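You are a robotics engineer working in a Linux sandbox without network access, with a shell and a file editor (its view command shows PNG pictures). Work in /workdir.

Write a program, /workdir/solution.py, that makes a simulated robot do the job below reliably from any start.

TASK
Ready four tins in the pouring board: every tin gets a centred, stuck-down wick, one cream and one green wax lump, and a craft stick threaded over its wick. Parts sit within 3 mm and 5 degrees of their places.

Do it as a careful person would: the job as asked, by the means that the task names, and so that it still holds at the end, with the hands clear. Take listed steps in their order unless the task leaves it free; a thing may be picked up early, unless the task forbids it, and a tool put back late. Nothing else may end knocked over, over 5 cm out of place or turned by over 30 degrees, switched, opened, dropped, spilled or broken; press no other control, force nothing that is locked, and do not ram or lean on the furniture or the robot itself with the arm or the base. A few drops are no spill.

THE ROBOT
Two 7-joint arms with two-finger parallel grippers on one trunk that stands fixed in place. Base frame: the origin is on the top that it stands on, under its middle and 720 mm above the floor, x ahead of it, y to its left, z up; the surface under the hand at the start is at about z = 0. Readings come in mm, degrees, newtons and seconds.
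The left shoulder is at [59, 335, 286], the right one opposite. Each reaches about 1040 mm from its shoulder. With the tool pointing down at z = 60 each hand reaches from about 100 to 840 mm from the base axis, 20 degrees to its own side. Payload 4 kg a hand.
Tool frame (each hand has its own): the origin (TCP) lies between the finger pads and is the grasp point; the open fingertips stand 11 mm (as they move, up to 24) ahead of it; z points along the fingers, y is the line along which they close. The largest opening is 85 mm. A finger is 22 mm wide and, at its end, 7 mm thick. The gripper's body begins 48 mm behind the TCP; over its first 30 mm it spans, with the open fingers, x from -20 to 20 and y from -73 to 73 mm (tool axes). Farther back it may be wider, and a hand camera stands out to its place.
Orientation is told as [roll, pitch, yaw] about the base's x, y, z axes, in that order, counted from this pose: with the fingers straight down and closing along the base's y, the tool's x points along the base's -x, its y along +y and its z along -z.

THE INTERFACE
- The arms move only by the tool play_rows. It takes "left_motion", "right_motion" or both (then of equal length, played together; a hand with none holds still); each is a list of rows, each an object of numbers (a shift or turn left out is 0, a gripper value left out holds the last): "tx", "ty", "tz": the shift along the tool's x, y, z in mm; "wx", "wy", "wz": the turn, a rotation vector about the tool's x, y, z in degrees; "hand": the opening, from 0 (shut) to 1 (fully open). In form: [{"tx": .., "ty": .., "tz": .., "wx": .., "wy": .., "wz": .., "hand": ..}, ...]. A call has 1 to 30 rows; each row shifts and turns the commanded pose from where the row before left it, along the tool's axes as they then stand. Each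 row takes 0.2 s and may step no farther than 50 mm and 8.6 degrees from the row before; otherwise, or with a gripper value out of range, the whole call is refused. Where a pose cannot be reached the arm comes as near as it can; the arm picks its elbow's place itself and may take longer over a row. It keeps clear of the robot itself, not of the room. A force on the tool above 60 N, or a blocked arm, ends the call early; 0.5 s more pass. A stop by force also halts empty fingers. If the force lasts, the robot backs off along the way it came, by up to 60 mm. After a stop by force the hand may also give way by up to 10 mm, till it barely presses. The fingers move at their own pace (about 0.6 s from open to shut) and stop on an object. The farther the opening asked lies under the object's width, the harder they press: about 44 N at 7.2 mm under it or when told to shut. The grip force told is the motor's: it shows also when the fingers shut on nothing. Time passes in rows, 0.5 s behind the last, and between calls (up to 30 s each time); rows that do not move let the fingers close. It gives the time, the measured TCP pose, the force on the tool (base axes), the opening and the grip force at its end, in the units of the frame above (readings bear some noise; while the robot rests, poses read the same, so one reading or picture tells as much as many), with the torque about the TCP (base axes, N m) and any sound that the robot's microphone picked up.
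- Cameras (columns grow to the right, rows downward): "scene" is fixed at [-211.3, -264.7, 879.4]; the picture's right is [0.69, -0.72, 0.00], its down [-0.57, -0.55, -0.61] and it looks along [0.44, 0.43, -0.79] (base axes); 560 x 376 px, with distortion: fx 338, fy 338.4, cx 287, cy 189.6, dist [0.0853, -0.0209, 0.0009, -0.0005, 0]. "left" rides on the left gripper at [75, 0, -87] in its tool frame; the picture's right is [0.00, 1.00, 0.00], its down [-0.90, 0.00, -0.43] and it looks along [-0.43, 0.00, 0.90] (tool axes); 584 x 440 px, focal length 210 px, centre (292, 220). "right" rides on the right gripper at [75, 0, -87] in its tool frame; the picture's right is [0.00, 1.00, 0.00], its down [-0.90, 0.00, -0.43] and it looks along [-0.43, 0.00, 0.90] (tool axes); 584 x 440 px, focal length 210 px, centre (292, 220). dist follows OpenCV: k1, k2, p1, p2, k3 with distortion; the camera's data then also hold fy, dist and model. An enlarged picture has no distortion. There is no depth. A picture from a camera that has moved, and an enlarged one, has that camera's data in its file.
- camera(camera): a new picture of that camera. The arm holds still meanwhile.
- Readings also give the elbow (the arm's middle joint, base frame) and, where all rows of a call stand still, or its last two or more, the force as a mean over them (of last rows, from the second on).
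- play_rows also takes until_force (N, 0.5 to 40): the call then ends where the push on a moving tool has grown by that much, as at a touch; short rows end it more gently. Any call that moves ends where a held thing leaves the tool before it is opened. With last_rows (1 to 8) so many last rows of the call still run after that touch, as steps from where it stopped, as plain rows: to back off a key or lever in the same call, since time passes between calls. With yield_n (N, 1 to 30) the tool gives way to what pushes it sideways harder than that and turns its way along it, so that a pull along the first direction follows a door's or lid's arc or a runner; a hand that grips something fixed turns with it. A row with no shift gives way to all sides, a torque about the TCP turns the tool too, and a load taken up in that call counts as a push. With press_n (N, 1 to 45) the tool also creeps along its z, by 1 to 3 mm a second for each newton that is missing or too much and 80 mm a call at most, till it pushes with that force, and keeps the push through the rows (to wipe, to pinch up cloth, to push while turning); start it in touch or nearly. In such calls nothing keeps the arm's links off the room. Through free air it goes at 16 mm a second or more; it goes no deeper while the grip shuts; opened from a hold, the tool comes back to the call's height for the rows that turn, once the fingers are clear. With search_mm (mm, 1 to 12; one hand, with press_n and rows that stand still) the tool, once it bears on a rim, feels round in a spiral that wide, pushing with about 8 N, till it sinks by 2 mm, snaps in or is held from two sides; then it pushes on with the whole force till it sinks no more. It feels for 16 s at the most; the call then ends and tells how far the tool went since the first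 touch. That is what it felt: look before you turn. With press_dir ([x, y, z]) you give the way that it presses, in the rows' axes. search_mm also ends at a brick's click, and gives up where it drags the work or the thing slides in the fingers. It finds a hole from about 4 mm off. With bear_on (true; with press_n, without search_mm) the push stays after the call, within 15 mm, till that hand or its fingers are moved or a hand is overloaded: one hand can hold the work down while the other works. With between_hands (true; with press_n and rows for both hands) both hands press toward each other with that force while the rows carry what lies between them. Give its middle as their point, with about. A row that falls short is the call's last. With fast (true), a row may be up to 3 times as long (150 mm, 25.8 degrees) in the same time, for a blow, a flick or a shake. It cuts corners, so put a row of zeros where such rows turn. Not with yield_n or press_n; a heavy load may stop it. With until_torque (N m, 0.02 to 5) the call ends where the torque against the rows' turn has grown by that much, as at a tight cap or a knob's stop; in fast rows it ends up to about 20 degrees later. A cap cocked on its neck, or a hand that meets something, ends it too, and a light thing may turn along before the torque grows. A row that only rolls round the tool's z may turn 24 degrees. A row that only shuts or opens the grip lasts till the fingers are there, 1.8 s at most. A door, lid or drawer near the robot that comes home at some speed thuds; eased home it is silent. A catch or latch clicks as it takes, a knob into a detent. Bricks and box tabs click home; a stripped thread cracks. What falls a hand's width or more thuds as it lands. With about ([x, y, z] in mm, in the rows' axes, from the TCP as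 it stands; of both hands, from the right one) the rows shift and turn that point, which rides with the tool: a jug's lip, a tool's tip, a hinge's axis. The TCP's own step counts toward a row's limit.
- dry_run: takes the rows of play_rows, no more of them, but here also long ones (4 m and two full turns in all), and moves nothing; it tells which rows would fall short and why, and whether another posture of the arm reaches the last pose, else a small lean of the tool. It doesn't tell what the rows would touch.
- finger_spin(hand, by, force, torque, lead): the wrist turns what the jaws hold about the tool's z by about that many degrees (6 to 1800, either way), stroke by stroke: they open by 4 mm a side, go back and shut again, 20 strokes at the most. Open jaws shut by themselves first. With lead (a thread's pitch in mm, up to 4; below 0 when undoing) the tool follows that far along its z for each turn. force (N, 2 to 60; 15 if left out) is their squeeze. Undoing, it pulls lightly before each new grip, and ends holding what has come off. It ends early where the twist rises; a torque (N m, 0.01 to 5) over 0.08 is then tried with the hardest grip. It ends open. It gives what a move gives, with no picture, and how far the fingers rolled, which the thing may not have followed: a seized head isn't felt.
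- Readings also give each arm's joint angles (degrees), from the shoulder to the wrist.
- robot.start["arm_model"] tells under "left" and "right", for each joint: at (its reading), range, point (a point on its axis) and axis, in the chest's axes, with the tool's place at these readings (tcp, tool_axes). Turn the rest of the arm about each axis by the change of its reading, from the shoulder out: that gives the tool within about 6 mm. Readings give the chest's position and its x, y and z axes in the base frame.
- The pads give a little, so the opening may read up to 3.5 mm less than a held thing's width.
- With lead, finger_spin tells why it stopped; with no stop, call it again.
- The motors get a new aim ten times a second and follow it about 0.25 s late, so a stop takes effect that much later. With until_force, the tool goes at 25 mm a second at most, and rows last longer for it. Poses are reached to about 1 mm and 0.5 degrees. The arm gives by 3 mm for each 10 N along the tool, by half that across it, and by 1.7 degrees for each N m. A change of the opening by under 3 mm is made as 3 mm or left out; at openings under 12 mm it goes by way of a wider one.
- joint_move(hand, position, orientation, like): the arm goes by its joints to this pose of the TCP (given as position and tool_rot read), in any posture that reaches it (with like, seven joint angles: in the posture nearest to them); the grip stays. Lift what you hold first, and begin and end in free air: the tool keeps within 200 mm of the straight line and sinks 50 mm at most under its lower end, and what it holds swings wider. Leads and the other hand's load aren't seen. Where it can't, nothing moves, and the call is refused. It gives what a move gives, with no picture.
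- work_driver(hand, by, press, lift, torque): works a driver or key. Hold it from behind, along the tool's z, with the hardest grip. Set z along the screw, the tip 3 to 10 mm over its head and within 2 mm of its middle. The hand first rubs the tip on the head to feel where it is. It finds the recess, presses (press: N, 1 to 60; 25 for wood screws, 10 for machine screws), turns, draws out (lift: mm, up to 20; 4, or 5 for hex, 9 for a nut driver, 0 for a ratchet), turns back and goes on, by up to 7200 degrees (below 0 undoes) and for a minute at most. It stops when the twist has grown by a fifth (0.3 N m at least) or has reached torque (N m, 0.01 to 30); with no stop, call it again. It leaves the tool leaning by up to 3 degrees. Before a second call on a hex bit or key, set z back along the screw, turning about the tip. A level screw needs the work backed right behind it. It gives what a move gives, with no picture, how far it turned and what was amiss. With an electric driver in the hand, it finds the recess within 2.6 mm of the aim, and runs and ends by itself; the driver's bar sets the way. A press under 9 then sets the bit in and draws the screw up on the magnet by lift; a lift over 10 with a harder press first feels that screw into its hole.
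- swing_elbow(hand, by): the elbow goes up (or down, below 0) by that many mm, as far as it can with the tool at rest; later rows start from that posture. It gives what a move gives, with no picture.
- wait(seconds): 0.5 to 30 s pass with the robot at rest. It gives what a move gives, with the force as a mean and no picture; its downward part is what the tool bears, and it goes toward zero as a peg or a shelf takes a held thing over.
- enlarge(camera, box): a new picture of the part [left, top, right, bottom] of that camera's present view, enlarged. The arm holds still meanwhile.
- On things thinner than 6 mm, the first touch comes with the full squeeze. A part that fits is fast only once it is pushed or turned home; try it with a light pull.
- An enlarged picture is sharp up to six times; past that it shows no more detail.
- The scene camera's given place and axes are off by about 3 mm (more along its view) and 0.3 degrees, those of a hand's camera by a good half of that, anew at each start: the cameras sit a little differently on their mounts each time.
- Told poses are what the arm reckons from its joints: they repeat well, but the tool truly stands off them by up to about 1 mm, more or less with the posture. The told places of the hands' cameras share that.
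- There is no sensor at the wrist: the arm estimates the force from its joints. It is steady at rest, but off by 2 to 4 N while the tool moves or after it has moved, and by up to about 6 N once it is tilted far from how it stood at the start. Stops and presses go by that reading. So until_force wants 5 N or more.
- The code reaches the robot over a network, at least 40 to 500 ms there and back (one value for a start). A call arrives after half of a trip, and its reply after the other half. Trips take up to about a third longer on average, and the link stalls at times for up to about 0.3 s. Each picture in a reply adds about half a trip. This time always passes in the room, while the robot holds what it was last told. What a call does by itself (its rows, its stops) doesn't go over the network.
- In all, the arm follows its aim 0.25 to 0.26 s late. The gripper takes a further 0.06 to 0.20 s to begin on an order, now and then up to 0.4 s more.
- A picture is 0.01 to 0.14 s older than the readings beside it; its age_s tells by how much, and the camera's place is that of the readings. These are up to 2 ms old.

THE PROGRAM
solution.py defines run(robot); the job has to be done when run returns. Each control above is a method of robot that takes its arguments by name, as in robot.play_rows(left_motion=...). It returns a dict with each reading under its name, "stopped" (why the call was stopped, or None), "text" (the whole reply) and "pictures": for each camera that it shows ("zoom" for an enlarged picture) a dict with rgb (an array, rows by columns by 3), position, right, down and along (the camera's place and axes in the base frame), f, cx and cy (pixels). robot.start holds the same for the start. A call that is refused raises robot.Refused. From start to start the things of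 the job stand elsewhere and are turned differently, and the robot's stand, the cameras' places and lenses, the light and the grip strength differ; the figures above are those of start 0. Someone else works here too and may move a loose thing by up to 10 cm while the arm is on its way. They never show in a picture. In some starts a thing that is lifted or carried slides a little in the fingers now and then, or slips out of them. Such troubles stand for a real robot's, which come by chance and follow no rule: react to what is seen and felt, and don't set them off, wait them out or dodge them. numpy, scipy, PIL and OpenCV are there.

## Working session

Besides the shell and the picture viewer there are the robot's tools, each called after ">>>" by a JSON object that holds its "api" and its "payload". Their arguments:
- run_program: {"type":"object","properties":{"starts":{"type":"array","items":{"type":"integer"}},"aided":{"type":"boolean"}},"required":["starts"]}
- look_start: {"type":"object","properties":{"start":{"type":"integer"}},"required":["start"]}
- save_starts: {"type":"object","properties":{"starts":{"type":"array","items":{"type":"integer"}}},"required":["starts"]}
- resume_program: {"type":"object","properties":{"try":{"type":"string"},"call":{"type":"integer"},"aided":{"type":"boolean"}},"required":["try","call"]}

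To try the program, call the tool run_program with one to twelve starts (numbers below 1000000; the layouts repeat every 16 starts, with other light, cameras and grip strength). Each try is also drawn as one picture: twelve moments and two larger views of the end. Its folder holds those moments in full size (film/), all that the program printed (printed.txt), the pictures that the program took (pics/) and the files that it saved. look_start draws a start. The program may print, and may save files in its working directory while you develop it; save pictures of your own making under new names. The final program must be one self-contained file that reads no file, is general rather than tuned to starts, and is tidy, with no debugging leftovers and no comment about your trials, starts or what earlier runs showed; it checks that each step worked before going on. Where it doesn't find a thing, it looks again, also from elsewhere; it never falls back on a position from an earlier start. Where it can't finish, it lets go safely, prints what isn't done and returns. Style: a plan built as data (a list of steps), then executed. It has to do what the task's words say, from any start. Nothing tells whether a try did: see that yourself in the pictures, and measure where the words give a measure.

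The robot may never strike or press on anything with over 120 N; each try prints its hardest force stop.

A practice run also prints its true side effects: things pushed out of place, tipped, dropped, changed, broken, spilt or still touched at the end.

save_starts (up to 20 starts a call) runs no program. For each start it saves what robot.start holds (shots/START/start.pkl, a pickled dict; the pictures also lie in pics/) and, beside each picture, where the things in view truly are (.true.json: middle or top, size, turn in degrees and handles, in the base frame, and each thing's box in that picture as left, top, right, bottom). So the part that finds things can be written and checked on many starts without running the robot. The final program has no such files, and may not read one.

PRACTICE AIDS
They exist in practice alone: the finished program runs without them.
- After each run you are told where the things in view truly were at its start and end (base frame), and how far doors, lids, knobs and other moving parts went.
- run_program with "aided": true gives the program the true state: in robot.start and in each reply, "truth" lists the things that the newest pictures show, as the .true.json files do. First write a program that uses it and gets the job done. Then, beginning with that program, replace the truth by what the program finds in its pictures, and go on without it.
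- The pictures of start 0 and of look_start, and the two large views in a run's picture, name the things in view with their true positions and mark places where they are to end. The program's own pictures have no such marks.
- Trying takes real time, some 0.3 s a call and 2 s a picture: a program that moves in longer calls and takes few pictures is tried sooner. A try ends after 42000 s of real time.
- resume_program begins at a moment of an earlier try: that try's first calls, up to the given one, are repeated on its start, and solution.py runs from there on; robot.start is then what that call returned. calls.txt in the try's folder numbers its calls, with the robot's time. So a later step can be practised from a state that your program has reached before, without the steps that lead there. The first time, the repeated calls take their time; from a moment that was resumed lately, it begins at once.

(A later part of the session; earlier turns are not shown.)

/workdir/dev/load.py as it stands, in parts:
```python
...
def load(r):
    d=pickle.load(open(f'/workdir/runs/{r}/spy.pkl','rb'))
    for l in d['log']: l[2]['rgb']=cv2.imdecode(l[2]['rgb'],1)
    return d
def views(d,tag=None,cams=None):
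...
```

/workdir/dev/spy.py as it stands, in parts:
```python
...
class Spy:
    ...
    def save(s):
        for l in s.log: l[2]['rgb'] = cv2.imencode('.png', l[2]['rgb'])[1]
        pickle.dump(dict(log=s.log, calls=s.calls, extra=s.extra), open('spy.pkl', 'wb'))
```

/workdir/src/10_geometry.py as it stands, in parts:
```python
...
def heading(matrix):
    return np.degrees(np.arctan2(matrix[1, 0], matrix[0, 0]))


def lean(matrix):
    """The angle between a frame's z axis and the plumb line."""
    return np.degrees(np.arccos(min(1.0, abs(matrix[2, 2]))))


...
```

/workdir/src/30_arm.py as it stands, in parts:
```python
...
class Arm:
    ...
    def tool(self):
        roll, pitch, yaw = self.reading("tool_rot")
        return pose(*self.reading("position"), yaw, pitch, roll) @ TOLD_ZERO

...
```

```bash
cd /workdir && cat runs/024_start68/log.txt | cut -c1-150; ls runs/024_start68; cat dev/an.py | head -30
```

```text
[0 0s] 00 look over the table
[31 69s]   found [1, 4, 4, 5, 4, 4]
[31 69s] 01 tin 1 into the board
[50 112s]   measure 1 [426.5 621.9  -1.9   0.   -0.   -0. ] 0.95
[52 115s]   measure 1 [426.5 621.8  -1.9   0.    0.   -0. ] 0.82
[52 115s]   measure 2 [426.5 621.8  -1.9  -0.    0.   -0. ] 0.86
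[58 126s]   took left cost 141 grip 0 open 58.9 inhand [ 0.4 -0.  -0.3  0.1  0.   0. ]
[62 132s]   board [267.7 118.2  -2.    0.1   0.1  29.5] 0.76
[63 132s]   hold [ 1.  -0.2 -0.2  0.2  0.5  0. ] 0.65
[69 144s]   let go [ -0.3   0.2   6.7  -0.   -0.1 -75. ]
[69 144s] 02 tin 1 pressed home
[74 154s] !! pressed 1.7
[75 156s] 03 tin 2 into the board
[79 162s]   measure 1 [461.  376.3  -1.9   0.    0.   -0. ] 0.98
[81 166s]   measure 1 [461.2 375.9  -2.3  -0.   -0.   -0. ] 0.74
[81 166s]   measure 2 [461.1 376.2  -1.9  -0.   -0.   -0. ] 0.81
[86 176s]   took left cost 38 grip 0 open 58.3 inhand [ 0.2 -0.  -0.3  0.2 -0.1  0.2]
[90 180s]   board [267.6 117.7  -0.9  -0.    0.   29.5] 0.61
[91 180s]   hold [-0.  -0.3 -0.4  0.4  0.7  0.2] 0.68
[100 195s]   let go [0.2 0.1 5.5 0.2 0.1 0.2]
[100 195s] 04 tin 2 pressed home
[105 206s] !! pressed 0.8
[106 208s] 05 tin 3 into the board
[110 215s]   measure 1 [270.1 369.2  -2.8  -0.   -0.    0. ] 0.74
[112 218s]   measure 1 [269.7 368.6  -2.4   0.    0.    0. ] 0.72
[112 218s]   measure 2 [270.5 369.1  -1.8  -0.    0.    0. ] 0.54
[121 232s]   took left cost 202 grip 105 open 58.3 inhand [ 0.2 -0.  -0.5 -0.1 -0.2 -0.1]
[125 236s]   board [267.2 117.8  -1.   -0.    0.   29.4] 0.51
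[126 236s]   hold [-0.9  0.  -0.4 -0.  -0.2 -0.1] 0.64
[130 245s]   let go [ 0.3 -0.1  5.6 -0.  -0.3 -0. ]
[130 245s] 06 tin 3 pressed home
[136 258s] !! pressed 0.6
[137 260s] 07 tin 4 into the board
[141 268s]   measure 1 [126.3 477.   -2.4  -0.    0.   -0. ] 0.75
[143 271s]   measure 1 [126.1 476.8  -2.4   0.    0.   -0. ] 0.68
[143 271s]   measure 2 [126.3 477.   -2.3  -0.    0.   -0. ] 0.7
[147 279s]   took left cost 222 grip 105 open 58.9 inhand [ 0.2 -0.  -0.1 -0.2  0.1 -0. ]
[152 287s]   board [267.5 117.2  -4.4  -0.    0.1  29.5] 0.6
[153 287s]   hold [ 1.4 -0.6  0.2  0.   0.1 -0. ] 0.55
[160 298s] !! tin 4 into the board: the tin does not enter its recess
[166 310s]   let go [399.9  59.4  -1.7  -0.   -0.1  60. ]
[169 314s] !! tin 4 into the board: the tin is not where it was seen
[181 341s]   found [1, 4, 4, 5, 4, 4]
[185 354s] !! tin 4 into the board: the tin is not where it was seen
[193 373s]   found [1, 4, 4, 5, 4, 4]
[196 383s] !! tin 4 into the board: the tin is not where it was seen
[205 403s]   found [1, 4, 4, 5, 4, 5]
[208 413s] !! tin 4 into the board: the tin is not where it was seen
[210 416s] 08 tin 4 pressed home
[215 428s] !! pressed -3.3
[216 430s] 09 wick for tin 1
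[219 434s] !! wick for tin 1: the wick is not where it was seen
[225 442s] !! wick for tin 1: the wick is not as it was seen
[231 450s]   measure 1 [ 243.7 -158.9    5.1   -0.    -0.1    0. ] 0.69
[233 454s]   measure 1 [ 243.5 -159.     2.7    0.    -0.1    0. ] 0.75
[233 454s]   measure 2 [ 243.7 -158.9    2.3   -0.    -0.1    0. ] 0.71
[241 466s]   took left cost 6 grip 0 open 2.5 inhand [ 0.1 -0.   0.1  0.2  0.1 -0.1]
[245 471s]   board [267.7 119.8  -1.1  -0.   -0.1  30. ] 0.64
[246 471s]   hold [ 0.9 -0.2  1.5 -0.1  3.4 -0.1] 0.73
[251 484s]   let go [ -0.2  -1.    1.7   0.    0.2 150.1]
[254 486s] 10 wick for tin 2
[258 491s]   measure 1 [ 240.  -112.8    5.1   -0.1   -0.1   -0. ] 0.71
[260 495s]   measure 1 [ 239.1 -113.1    4.4    0.    -0.     0. ] 0.78
[260 495s]   measure 2 [ 240.  -112.9    2.    -0.    -0.1    0. ] 0.7
[264 503s]   took left cost 6 grip 0 open 2.5 inhand [-0.2 -0.   0.1 -0.   0.1  0.1]
[267 506s]   board [266.2 118.9   0.   -0.1  -0.   29.6] 0.59
[268 506s]   hold [ 0.5 -0.2  1.5 -0.1  3.3  0.1] 0.81
[275 522s]   let go [  0.4  -0.5   0.2   0.1   0.2 150. ]
[278 525s] 11 wick for tin 3
[282 530s]   measure 1 [ 247.3 -204.7    4.8   -0.    -0.1    0. ] 0.69
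[284 535s]   measure 1 [ 247.1 -204.7    3.1    0.    -0.     0. ] 0.8
[284 535s]   measure 2 [ 247.3 -204.6    2.6    0.1   -0.1    0. ] 0.73
[288 543s]   took left cost 11 grip 0 open 2.5 inhand [ 0.1 -0.  -0.2 -0.   0.   0.1]
[292 548s]   board [267.4 119.2  -0.2  -0.1   0.   29.6] 0.72
[293 548s]   hold [0.5 0.3 0.4 0.1 3.4 0.1] 0.91
[301 565s]   let go [  0.2  -0.1  -0.2  -0.3   0.  165. ]
[304 568s] 12 wick for tin 4
[307 574s] !! wick for tin 4: the wick is not where it was seen
[312 584s] !! wick for tin 4: the wick is not where it was seen
[317 591s] !! wick for tin 4: the wick is not where it was seen
[323 598s] !! wick for tin 4: the wick is not as it was seen
[329 606s] !! wick for tin 4: the wick is not as it was seen
[331 611s] 13 cream lump for tin 1
[335 615s]   measure 1 [501.  192.6   1.1  -0.    0.   17.1] 1.0
[337 619s]   measure 1 [502.3 192.8   0.4   0.    0.   17.3] 1.0
[337 619s]   measure 2 [500.9 192.5  -1.5   0.   -0.   17.5] 0.72
[341 627s]   took left cost 312 grip 250.0 open 16.1 inhand [ 0.2 -0.   0.4  0.  -0.1  0.2]
[346 634s]   board [270.8 120.7  -0.6   0.1  -0.   29.7] 0.61
[347 634s]   hold [ 1.7  0.  -0.2  0.   0.1  0.1] 1.0
[354 647s]   let go [   0.2   -0.     1.3   -0.1   -0.  -180. ]
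[355 647s] 14 cream lump for tin 2
[360 656s]   measure 1 [376.  551.2   6.5   0.   -0.   -2.6] 1.0
[362 660s]   measure 1 [376.  551.8   5.7  -0.    0.   -2.5] 1.0
[362 660s]   measure 2 [376.  551.4   5.    0.   -0.   -2.7] 1.0
[371 673s]   took left cost 84 grip 0 open 16.1 inhand [-0.1 -0.  -0.3 -0.  -0.1  0.2]
[375 683s]   board [267.6 119.4  -1.4  -0.   -0.1  29.4] 0.72
[376 683s]   hold [-0.1 -0.2  0.6  0.1  0.4 -0.2] 0.88
[393 708s]   let go [ 0.6 -0.   1.4  0.2  0.  -0.1]
[396 710s] 15 cream lump for tin 3
[396 710s] !! cream lump for tin 3: no arm reaches that recess
[398 712s] !! cream lump for tin 3: no arm reaches that recess
[400 715s] !! cream lump for tin 3: no arm reaches that recess
[402 717s] !! cream lump for tin 3: no arm reaches that recess
[404 720s] !! cream lump for tin 3: no arm reaches that recess
[406 722s] 16 cream lump for tin 4
[410 728s]   measure 1 [338.5 405.7   0.6   0.   -0.  -12.3] 1.0
[412 732s]   measure 1 [338.2 404.5   0.1   0.   -0.  -12.5] 1.0
[412 732s]   measure 2 [338.2 404.8  -1.3  -2.6   0.6 -12.3] 0.89
[416 739s]   took left cost 64 grip 0 open 16.1 inhand [ 0.2 -0.   0.2 -0.4 -2.6 -0.1]
[420 744s]   board [267.3 119.6  -0.6  -0.    0.   29.5] 0.69
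[421 744s]   hold [ 0.3 -0.7  0.7 -0.3 -2.  -0.2] 1.0
[443 774s]   let go [-0.4 -0.3 -0.6  0.  -0.2  0. ]
[446 776s] 17 green lump for tin 1
[450 781s]   measure 1 [449.7 311.7  -2.3   1.5  -1.3 -31.4] 0.92
[452 785s]   measure 1 [449.5 312.   -3.   -0.    0.  -31.2] 1.0
[452 785s]   measure 2 [449.3 311.5  -2.    0.   -0.  -31.3] 0.72
[456 793s]   took left cost 88 grip 0 open 16.1 inhand [-0.2 -0.  -0.2 -0.   0.1  0.2]
[460 806s]   board [270.5 121.   -1.    0.1  -0.   29.6] 0.61
[461 806s]   hold [ 0.   0.   0.8 -0.   1.3 -0.2] 1.0
[477 830s]   let go [ 0.  -0.2  0.2 -0.  -0.1  0. ]
[480 832s] 18 green lump for tin 2
[485 839s]   measure 1 [457.6 446.3  -2.8   0.    0.   21.9] 0.8
[487 844s]   measure 1 [458.  445.8  -2.7   0.    0.   21.6] 0.9
[487 844s]   measure 2 [457.6 446.2  -1.9  -0.    0.   22. ] 0.82
[496 857s]   took left cost 64 grip 0 open 16.1 inhand [ 0.2 -0.  -0.9  0.   0.  -0.1]
[500 862s]   board [272.1 121.9  -0.7   0.1  -0.   29.6] 0.59
[501 862s]   hold [ 1.  -0.2  0.   0.1  0.5  0.1] 1.0
[509 873s] !! green lump for tin 2: the lump does not pass into the tin
[515 885s]   let go [280.7  -0.6  -1.1   0.   -0.2  15.1]
[519 887s]   measure 1 [280.3  -0.4  -3.1   0.   -0.   15.3] 1.0
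[521 892s]   measure 1 [279.6  -0.8  -2.6   0.   -0.   15.3] 0.92
[521 892s]   measure 2 [280.2  -0.5  -1.4  -0.    0.   15.4] 0.79
[526 900s]   took left cost 52 grip 0 open 16.1 inhand [ 0.1 -0.  -0.1 -0.  -0.2 -0.1]
[530 903s]   board [272.3 122.1  -0.8   0.1  -0.   29.6] 0.57
[531 903s]   hold [ 0.3 -0.1  0.3  0.   0.7 -0.4] 1.0
[539 914s] !! green lump for tin 2: the lump does not pass into the tin
[545 926s]   let go [280.8  -0.8  -1.1   0.1  -0.1  15. ]
[549 928s]   measure 1 [280.7  -0.6  -2.9   0.   -0.   15.3] 0.9
[551 933s]   measure 1 [280.   -1.4  -2.9   0.   -0.   15.2] 0.95
[551 933s] !! green lump for tin 2: the green lump is not as it was seen
[557 940s]   measure 1 [280.6  -0.8  -3.1   0.   -0.   15.3] 0.98
[559 944s]   measure 1 [280.   -1.3  -2.6  -0.   -0.   15.2] 0.98
[559 944s]   measure 2 [280.5  -1.   -1.5  -0.    0.   15.3] 0.75
[563 951s]   took left cost 60 grip 0 open 16.1 inhand [-0.3 -0.  -0.3 -0.   0.1 -0.1]
[566 953s]   board [272.4 122.   -1.    0.1  -0.   29.6] 0.56
[567 953s]   hold [-0.2 -0.9  0.4  0.2  0.8 -0.3] 1.0
[573 962s] !! green lump for tin 2: the lump does not pass into the tin
[582 977s]   let go [281.1  -1.3   0.4  -0.1  -0.2  15.3]
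[586 980s]   measure 1 [281.   -0.4  -3.1   0.   -0.   15.1] 1.0
[588 984s]   measure 1 [280.2  -0.7  -2.7   0.   -0.   15. ] 0.95
[588 984s]   measure 2 [280.8  -0.4  -1.4  -0.    0.   15.3] 0.79
[592 991s]   took left cost 46 grip 0 open 16.1 inhand [ 0.2 -0.  -0.6 -0.2  0.1  0.2]
[595 993s]   board [272.5 122.   -0.8   0.1  -0.   29.6] 0.57
[596 993s]   hold [-0.2 -0.3 -3.1  0.   2.2 -0.2] 1.0
[609 1010s] !! green lump for tin 2: the lump does not pass into the tin
[616 1023s]   let go [280.4  -1.5  -1.6   0.    0.   14.8]
[616 1023s] 19 green lump for tin 3
[620 1025s]   measure 1 [280.8  -0.9  -3.    0.   -0.   15.1] 0.9
[622 1029s]   measure 1 [279.9  -1.   -2.3   0.   -0.   15.1] 0.95
[622 1029s]   measure 2 [280.6  -0.9  -1.2   0.    0.   15.1] 0.76
[631 1042s]   took left cost 46 grip 0 open 16.1 inhand [ 0.3 -0.  -0.7  0.2  0.1 -0.1]
[636 1047s]   board [273.  122.2  -0.8   0.1   0.   29.6] 0.56
[637 1047s]   hold [ 0.1 -0.1 -0.7  0.3  0.8  0.2] 1.0
[646 1059s] !! green lump for tin 3: the lump does not pass into the tin
[652 1072s]   let go [310.5  -1.   -1.1  -0.2   0.    0.2]
[656 1075s]   measure 1 [310.7  -0.7  -2.9   0.   -0.   -0.2] 0.98
[658 1079s]   measure 1 [310.1  -1.   -2.5  -0.   -0.   -0.3] 0.98
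[658 1079s]   measure 2 [310.8  -0.9  -1.4  -0.8  -1.2  -0.2] 0.88
[667 1092s]   took left cost 41 grip 0 open 16.1 inhand [-0.  -0.   0.3 -0.7 -1.  -0.3]
[670 1094s]   board [273.  122.4  -0.8   0.1  -0.   29.6] 0.56
[671 1094s]   hold [-0.8 -0.8 -0.3 -0.4 -1.3 -0.6] 0.91
[681 1108s] !! green lump for tin 3: the lump does not pass into the tin
[687 1120s]   let go [310.5  -0.9  -1.7  -0.1  -0.1   0.1]
[691 1122s]   measure 1 [311.5  -0.   -3.    0.   -0.    0.5] 0.95
[693 1126s]   measure 1 [310.4  -0.1  -2.7   0.   -0.    0.1] 0.9
[693 1126s]   measure 2 [311.3   0.   -1.   -0.    0.    0.6] 0.75
[701 1138s]   took left cost 44 grip 0 open 16.1 inhand [-0.7 -0.   0.3 -0.1 -0.1 -0.1]
[705 1141s]   board [273.2 122.5  -0.7   0.1  -0.   29.6] 0.56
[706 1141s]   hold [-0.1 -0.1  0.1 -0.1  0.5 -0.7] 1.0
[716 1155s] !! green lump for tin 3: the lump does not pass into the tin
[722 1167s]   let go [310.7  -1.3  -1.2  -0.1   0.1   0.1]
[726 1170s]   measure 1 [310.   -1.5  -3.    0.   -0.    0.5] 1.0
[728 1174s]   measure 1 [309.3  -1.4  -2.9   0.   -0.    0.4] 0.95
[728 1174s]   measure 2 [309.8  -1.5  -1.9   0.   -0.    0.5] 0.79
[732 1181s]   took left cost 40 grip 0 open 16.1 inhand [-0.  -0.  -0.2  0.3 -0.1 -0. ]
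[735 1183s]   board [273.  122.4  -0.9   0.1  -0.   29.6] 0.53
[736 1183s]   hold [-0.2 -0.2  0.1  0.4  0.2 -0.6] 1.0
[743 1193s] !! green lump for tin 3: the lump does not pass into the tin
[749 1205s]   let go [310.6  -0.8  -1.6   0.   -0.4   0. ]
[753 1208s]   measure 1 [310.3  -0.4  -3.2   0.   -0.    0.7] 1.0
[755 1212s]   measure 1 [309.7  -0.6  -2.3  -0.   -0.    1.1] 0.98
[755 1212s]   measure 2 [310.1  -0.4  -1.4  -0.    0.    0.8] 0.8
[764 1225s]   took left cost 43 grip 0 open 16.1 inhand [-0.  -0.  -0.8 -0.1  0.1  0.1]
[767 1227s]   board [273.3 122.3  -0.9   0.1  -0.   29.6] 0.55
[768 1227s]   hold [-0.1 -0.8 -1.1  0.2  0.5 -0.9] 1.0
[777 1239s] !! green lump for tin 3: the lump does not pass into the tin
[783 1250s]   let go [310.3  -1.   -1.6  -0.1   0.1   0.1]
[783 1250s] 20 green lump for tin 4
[788 1254s]   measure 1 [310.7  -0.3  -2.8   0.   -0.    0.9] 0.88
[790 1258s]   measure 1 [309.9  -0.7  -2.3   0.   -0.    0.9] 0.95
[790 1258s]   measure 2 [310.5  -0.5  -1.   -0.    0.    0.6] 0.62
[794 1266s]   took left cost 39 grip 0 open 16.1 inhand [ 0.1 -0.   0.  -0.   0.1 -0.1]
[797 1268s] !! green lump for tin 4: the board is not where it was seen
[803 1280s]   let go [490.6 119.4  -1.   -0.1  -0.   14.8]
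[807 1283s]   measure 1 [490.8 119.6  -2.9   0.    0.   15. ] 1.0
[809 1287s]   measure 1 [489.9 119.5  -3.7   1.   -3.1  14.8] 0.95
[809 1287s]   measure 2 [490.7 119.5  -1.5   0.    0.   15.2] 0.84
[815 1296s]   took left cost 36 grip 0 open 16.1 inhand [-0.2 -0.   0.2 -0.2  0.  -0.2]
[818 1298s] !! green lump for tin 4: the board is not where it was seen
[824 1310s]   let go [490.5 119.2  -1.6   0.   -0.1  15.2]
[828 1313s]   measure 1 [490.4 119.4  -3.1   0.   -0.   15. ] 1.0
[830 1317s]   measure 1 [489.5 119.   -2.5  -0.   -0.   14.5] 0.92
[830 1317s]   measure 2 [490.2 119.4  -1.2  -0.   -0.   15. ] 0.84
[839 1330s]   took left cost 65 grip 0 open 16.1 inhand [ 0.6 -0.   0.1 -0.  -0.2  0.1]
[843 1333s] !! green lump for tin 4: the board is not where it was seen
[849 1346s]   let go [490.4 120.1  -1.1  -0.    0.2  14.9]
[853 1348s]   measure 1 [490.4 119.9  -3.1   0.   -0.   15. ] 0.98
[855 1352s]   measure 1 [489.7 119.6  -3.7   0.9  -3.5  15. ] 0.95
[855 1352s]   measure 2 [490.3 119.8  -1.5   0.   -0.   15.1] 0.82
[864 1365s]   took left cost 66 grip 0 open 16.1 inhand [-0.  -0.  -0.6  0.   0.1  0. ]
[867 1367s] !! green lump for tin 4: the board is not where it was seen
[873 1380s]   let go [490.3 119.7  -1.3  -0.2  -0.   15.2]
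[877 1382s]   measure 1 [490.3 120.3  -3.1   0.   -0.   14.6] 1.0
[879 1386s]   measure 1 [489.4 119.6  -2.6   0.   -0.   14.3] 0.95
[879 1386s]   measure 2 [490.2 120.   -0.9  -0.   -0.   14.6] 0.7
[883 1394s]   took left cost 64 grip 0 open 16.1 inhand [ 0.1 -0.  -0.4 -0.   0.1 -0. ]
[886 1396s] !! green lump for tin 4: the board is not where it was seen
[892 1408s]   let go [490.6 119.9  -0.9   0.1   0.3  15.1]
[892 1408s] 21 stick for tin 1
[897 1414s]   measure 1 [ 422.2 -227.4   13.9    0.    -0.   151.1] 1.0
[899 1418s]   measure 1 [ 422.6 -227.7   13.6   -0.    -0.   151.2] 0.97
[899 1418s]   measure 2 [ 422.4 -227.6   13.4    0.1   -0.   151.2] 0.98
[903 1425s]   took left cost 26 grip 0 open 18.0 inhand [ 0.1 -0.  -0.3 -0.1 -0.1 -0.1]
[906 1430s]   board [270.  120.8  -0.8   0.1   0.   29.8] 0.52
[907 1430s]   hold [ 0.3  0.1 -0.1 -0.1 -0.2 -0.3] 0.72
[915 1444s]   let go [  0.1   0.2   0.7   0.1   0.1 179.8]
[918 1446s] 22 stick for tin 2
[923 1453s]   measure 1 [ 399.2 -269.4   13.5    0.    -0.   151.1] 1.0
[925 1457s]   measure 1 [ 399.4 -269.8   13.4    0.    -0.   151.1] 0.96
[925 1457s]   measure 2 [ 399.3 -269.7   13.2    0.1   -0.   151.1] 0.98
[929 1464s]   took left cost 15 grip 0 open 18.0 inhand [ 0.3 -0.  -0.1 -0.   0.1  0.2]
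[932 1470s] !! stick for tin 2: the board is not where it was seen
[935 1474s] left [-1.41, -0.12, 1.53, 0.07, -0.16, 0.18]
[935 1474s] right [0.0, 0.0, 0.0, 0.0, 0.0, 0.0]
calls.txt
film
film.png
log.txt
pics
printed.txt
solution.py
spy.pkl
import numpy as np, cv2, pickle
def proj(p,P):
    d=np.asarray(P,float)-p['position'];z=d@p['along']
    return np.stack([p['cx']+p['f']*(d@p['right'])/z-.5,p['cy']+p.get('fy',p['f'])*(d@p['down'])/z-.5],-1)
def ray(p,u,v):
    return p['along']+p['right']*(u+.5-p['cx'])/p['f']+p['down']*(v+.5-p['cy'])/p.get('fy',p['f'])
def back(p,u,v,z):
    d=ray(p,u,v);return p['position']+d*(z-p['position'][2])/d[2]
def ortho(p,c,ex,ey,w,h,s,grid=0):
    a=(np.arange(int(w*s))-(w*s-1)/2)/s;b=(np.arange(int(h*s))-(h*s-1)/2)/s
    P=np.asarray(c,float)+a[None,:,None]*np.asarray(ex)+b[:,None,None]*np.asarray(ey)
    uv=proj(p,P).astype(np.float32)
    im=cv2.remap(p['rgb'],uv[...,0],uv[...,1],cv2.INTER_CUBIC)
    if grid:
        for g in np.arange(-400,400,grid):
            for k in np.arange(-400,400,grid):
                if abs(g)<w/2 and abs(k)<h/2: cv2.drawMarker(im,(int((g+w/2)*s),int((k+h/2)*s)),(255,0,0) if g==0 or k==0 else (0,0,255),cv2.MARKER_CROSS,5)
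    return im
def top(p,c,yaw,w,h,s,grid=0):
    a=np.radians(yaw);return ortho(p,c,[np.cos(a),np.sin(a),0],[np.sin(a),-np.cos(a),0],w,h,s,grid)
def save(ims,f='/workdir/pics/m.png',W=1700):
    x=y=hh=0;pos=[]
    for i in ims:
        if x+i.shape[1]>W and x>0: x=0;y+=hh+2;hh=0
        pos.append((x,y));x+=i.shape[1]+2;hh=max(hh,i.shape[0])
    out=np.zeros((y+hh,max(p[0]+i.shape[1] for p,i in zip(pos,ims)),3),np.uint8)
    for (x,y),i in zip(pos,ims): out[y:y+i.shape[0],x:x+i.shape[1]]=i if i.ndim==3 else i[...,None]
    cv2.imwrite(f,out[...,::-1])
```

View /workdir/runs/024_start68/film.png

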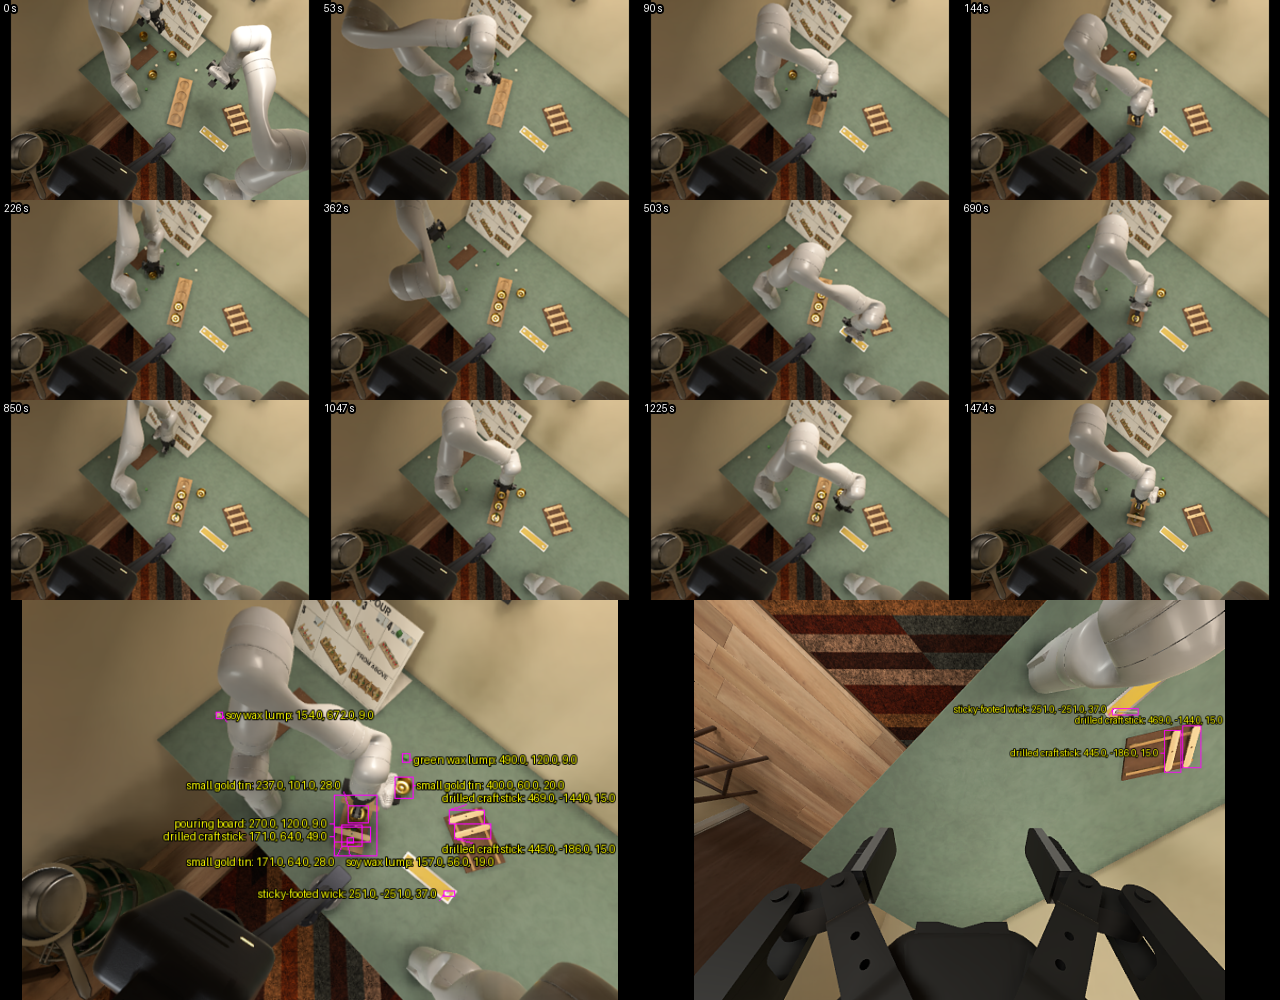

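```bash
cd /workdir && cat > /tmp/a.py <<'E'
exec(open('/workdir/dev/load.py').read())
d=load('024_start68')
V=views(d,list(range(0,75)))
for v in V: print(v.i,v.tag,v.side,v.st['call'],round(v.focal),v.tool[:3,3],round(heading(v.tool)),round(lean(v.tool)))
print([ (t['name'],t.get('middle'),t.get('turn')) for t in V[30].truth][:3], V[30].truth[0])
E
python3 /tmp/a.py | tail -62
```

```text
14 01 tin 1 into the board left 35 331 [208.5  61.1 131.2] 43 0
15 01 tin 1 into the board left 38 286 [264.5 113.1 130.9] 43 0
16 01 tin 1 into the board left 41 542 [264.  111.3 250.9] -47 0
17 01 tin 1 into the board left 43 286 [262.  111.3 131. ] -137 0
18 01 tin 1 into the board left 45 331 [318.8 163.5 131.5] -137 0
19 01 tin 1 into the board left 49 210 [352.7 639.9 132.1] -15 0
20 01 tin 1 into the board left 50 895 [352.7 639.9 132.1] -15 0
21 01 tin 1 into the board left 52 759 [426.6 621.5  59.3] -15 0
22 01 tin 1 into the board left 61 210 [164.2  56.  131.9] -45 0
23 01 tin 1 into the board left 62 997 [164.2  56.  131.9] -45 0
24 01 tin 1 into the board left 63 640 [164.2  56.  131.9] -45 0
25 03 tin 2 into the board left 78 210 [442.4 303.5 132.1] 75 0
26 03 tin 2 into the board left 79 895 [442.4 303.5 132.1] 75 0
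27 03 tin 2 into the board left 81 757 [460.8 376.4  59.1] 75 0
28 03 tin 2 into the board left 89 210 [233.8  99.4 132.4] 29 0
29 03 tin 2 into the board left 90 1006 [233.8  99.4 132.4] 29 0
30 03 tin 2 into the board left 91 640 [233.8  99.4 132.4] 29 0
31 05 tin 3 into the board left 109 210 [272.8 369.2 131.8] 30 15
32 05 tin 3 into the board left 110 998 [272.8 369.2 131.8] 30 15
33 05 tin 3 into the board left 112 750 [272.7 371.   60. ] 30 15
34 05 tin 3 into the board left 124 210 [303.2 137.3 131.4] 30 15
35 05 tin 3 into the board left 125 954 [303.2 137.3 131.4] 30 15
36 05 tin 3 into the board left 126 657 [303.2 137.3 131.4] 30 15
37 07 tin 4 into the board left 140 210 [125.1 482.1 131.3] 60 15
38 07 tin 4 into the board left 141 1002 [125.1 482.1 131.3] 60 15
39 07 tin 4 into the board left 143 749 [127.6 479.   60.8] 60 15
40 07 tin 4 into the board left 151 210 [366.6 176.3 131.5] 74 15
41 07 tin 4 into the board left 152 951 [366.6 176.3 131.5] 74 15
42 07 tin 4 into the board left 153 655 [366.6 176.3 131.5] 74 15
43 07 tin 4 into the board left 169 210 [327.2  40.2 132.3] 15 0
44 07 tin 4 into the board left 174 419 [182.4 490.8 382.3] 150 0
45 07 tin 4 into the board left 175 419 [182.4 490.8 382.3] 150 0
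46 07 tin 4 into the board left 177 419 [137.4 196.4 382.6] -60 0
47 07 tin 4 into the board left 178 419 [137.4 196.4 382.6] -60 0
48 07 tin 4 into the board left 180 419 [477.8 184.8 382.5] -30 0
49 07 tin 4 into the board left 181 419 [477.8 184.8 382.5] -30 0
50 07 tin 4 into the board left 185 210 [380.6 134.3 132.2] -75 0
51 07 tin 4 into the board left 189 419 [153.  473.1 382.3] 90 0
52 07 tin 4 into the board left 190 419 [153.  473.1 382.3] 90 0
53 07 tin 4 into the board left 192 419 [170.9 196.2 382.5] -120 0
54 07 tin 4 into the board left 193 419 [170.9 196.2 382.5] -120 0
55 07 tin 4 into the board left 196 210 [418.2 133.9 132.1] -105 0
56 07 tin 4 into the board left 201 419 [136.3 477.5 382.8] 60 0
57 07 tin 4 into the board left 202 419 [136.3 477.5 382.8] 60 0
58 07 tin 4 into the board left 204 419 [183.6 184.6 382.5] -150 0
59 07 tin 4 into the board left 205 419 [183.6 184.6 382.5] -150 0
60 07 tin 4 into the board left 208 210 [436.8 126.7 132.3] -120 0
61 09 wick for tin 1 left 219 210 [304.8 -74.5 165.9] -150 0
62 09 wick for tin 1 left 224 210 [ 308.1 -121.   165.7] -150 0
63 09 wick for tin 1 left 225 1256 [ 308.1 -121.   165.7] -150 0
64 09 wick for tin 1 left 230 210 [ 309.1 -121.7  165.8] -150 0
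65 09 wick for tin 1 left 231 1256 [ 309.1 -121.7  165.8] -150 0
66 09 wick for tin 1 left 233 1256 [ 244.  -159.2  104.5] -150 0
67 09 wick for tin 1 left 244 210 [169.1  63.  165.9] 180 0
68 09 wick for tin 1 left 245 1052 [169.1  63.  165.9] 180 0
69 09 wick for tin 1 left 246 1080 [169.1  63.  165.9] 180 0
70 09 wick for tin 1 left 252 1034 [174.   63.1 164.4] -180 3
71 09 wick for tin 1 left 254 840 [249.4  63.  159.6] -180 4
72 10 wick for tin 2 left 257 210 [312.6 -94.1 166.1] -165 0
73 10 wick for tin 2 left 258 1256 [312.6 -94.1 166.1] -165 0
74 10 wick for tin 2 left 260 1256 [ 239.7 -112.3  103.5] -165 0
[('pouring board', None, None), ('small gold tin', None, None), ('sticky-footed wick', None, None)] {'name': 'pouring board', 'centre': [268.0, 118.0, 9.0], 'size': [320.0, 90.0, 17.0], 'yaw': 29.0, 'tilt': 0, 'foot_top_z': [0.0, 17.0]}
```

```bash
cd /workdir && cat > /tmp/a.py <<'E'
exec(open('/workdir/dev/load.py').read())
d=load('024_start68')
V=views(d,[14,16,21,22,23,24,40,41,42,43,50,61])
ims=[]
for v in V:
    im=v.rgb.copy()
    m=cv2.resize(v.open.astype(np.uint8),(584,440),interpolation=0)
    cv2.drawContours(im,cv2.findContours(m,cv2.RETR_LIST,cv2.CHAIN_APPROX_NONE)[0],-1,(0,255,255),1)
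    cv2.putText(im,str(v.i),(5,20),0,.7,(255,0,0),2);ims.append(im)
    print(v.i,[(t['centre'],t['yaw']) for t in v.truth if 'board' in t['name']])
save(ims,W=1800)
E
python3 /tmp/a.py
```

```text
14 [([268.0, 118.0, 9.0], 30.0)]
16 [([268.0, 118.0, 9.0], 30.0)]
21 [([268.0, 118.0, 9.0], 30.0)]
22 [([268.0, 118.0, 9.0], 30.0)]
23 [([268.0, 118.0, 9.0], 30.0)]
24 [([268.0, 118.0, 9.0], 30.0)]
40 [([268.0, 118.0, 9.0], 29.0)]
41 [([268.0, 118.0, 9.0], 29.0)]
42 [([268.0, 118.0, 9.0], 29.0)]
43 [([268.0, 119.0, 9.0], 30.0)]
50 [([268.0, 119.0, 9.0], 30.0)]
61 [([268.0, 119.0, 9.0], 30.0)]
```

View /workdir/pics/m.png

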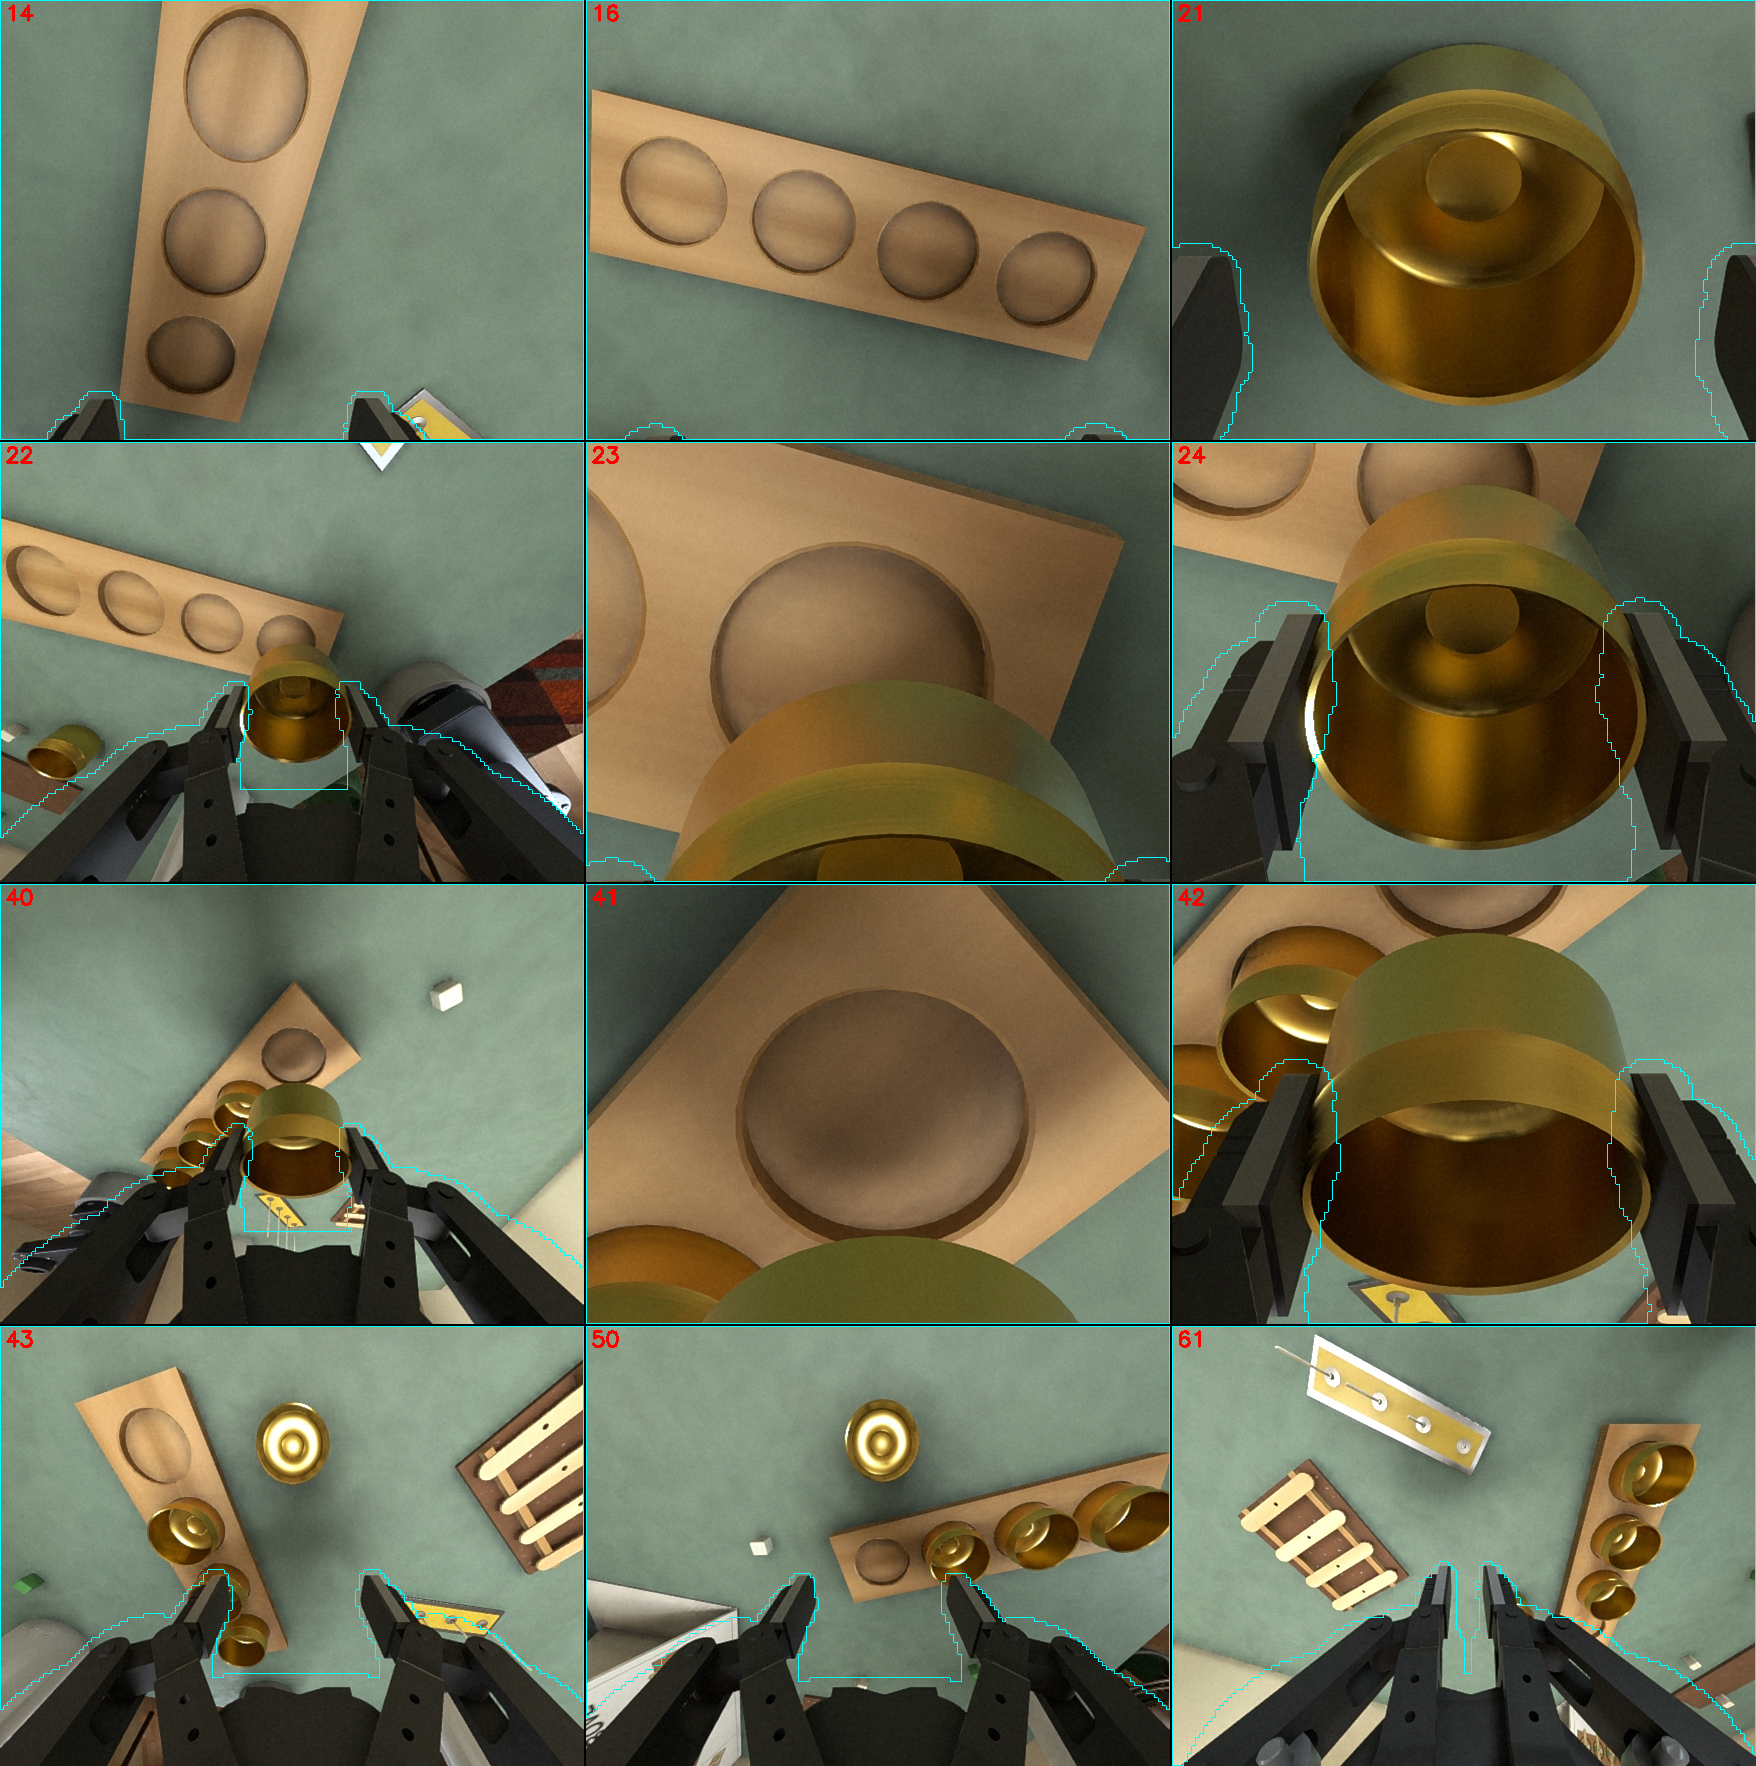

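```bash
cd /workdir && cat > /tmp/a.py <<'E'
exec(open('/workdir/dev/load.py').read())
d=load('024_start68')
V=views(d,'10 wick')[2:]+views(d,'17 green')[3:]+views(d,'18 green')[3:5]+views(d,'21 stick')[3:]
ims=[]
for v in V:
    im=v.rgb.copy()
    cv2.putText(im,str(v.i),(5,20),0,.7,(255,0,0),2);ims.append(cv2.resize(im,None,fx=.75,fy=.75,interpolation=cv2.INTER_AREA))
    print(v.i,v.tag,v.tool[:3,3],[(t['centre'],t['yaw']) for t in v.truth if 'board' in t['name']])
save(ims,W=1800)
E
python3 /tmp/a.py
```

```text
74 10 wick for tin 2 [ 239.7 -112.3  103.5] [([268.0, 119.0, 9.0], 30.0)]
75 10 wick for tin 2 [234.3 102.4 165.6] [([268.0, 119.0, 9.0], 30.0)]
76 10 wick for tin 2 [234.3 102.4 165.6] [([268.0, 119.0, 9.0], 30.0)]
77 10 wick for tin 2 [234.3 102.4 165.6] [([268.0, 119.0, 9.0], 30.0)]
78 10 wick for tin 2 [238.  100.3 164.5] [([268.0, 119.0, 9.0], 30.0)]
79 10 wick for tin 2 [313.5  99.7 160.1] [([268.0, 119.0, 9.0], 30.0)]
121 17 green lump for tin 1 [172.1  65.  123.8] [([268.0, 119.0, 9.0], 30.0)]
122 17 green lump for tin 1 [172.1  65.  123.8] [([268.0, 119.0, 9.0], 30.0)]
123 17 green lump for tin 1 [172.1  65.  123.8] [([268.0, 119.0, 9.0], 30.0)]
124 17 green lump for tin 1 [174.3  66.6 123.3] [([270.0, 120.0, 9.0], 30.0)]
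125 17 green lump for tin 1 [109.1  28.9 120.7] [([270.0, 120.0, 9.0], 30.0)]
129 18 green lump for tin 2 [240.5 104.2 124. ] [([270.0, 120.0, 9.0], 30.0)]
130 18 green lump for tin 2 [240.5 104.2 124. ] [([270.0, 120.0, 9.0], 30.0)]
211 21 stick for tin 1 [172.8  69.1 116.3] [([270.0, 120.0, 9.0], 30.0)]
212 21 stick for tin 1 [172.8  69.1 116.3] [([270.0, 120.0, 9.0], 30.0)]
213 21 stick for tin 1 [172.8  69.1 116.3] [([270.0, 120.0, 9.0], 30.0)]
214 21 stick for tin 1 [168.9  67.8 101.5] [([270.0, 120.0, 9.0], 30.0)]
215 21 stick for tin 1 [168.8  67.2  92. ] [([270.0, 120.0, 9.0], 30.0)]
216 21 stick for tin 1 [168.8  67.5 116.6] [([270.0, 120.0, 9.0], 30.0)]
217 21 stick for tin 1 [131.1 132.8 115.9] [([270.0, 120.0, 9.0], 30.0)]
```

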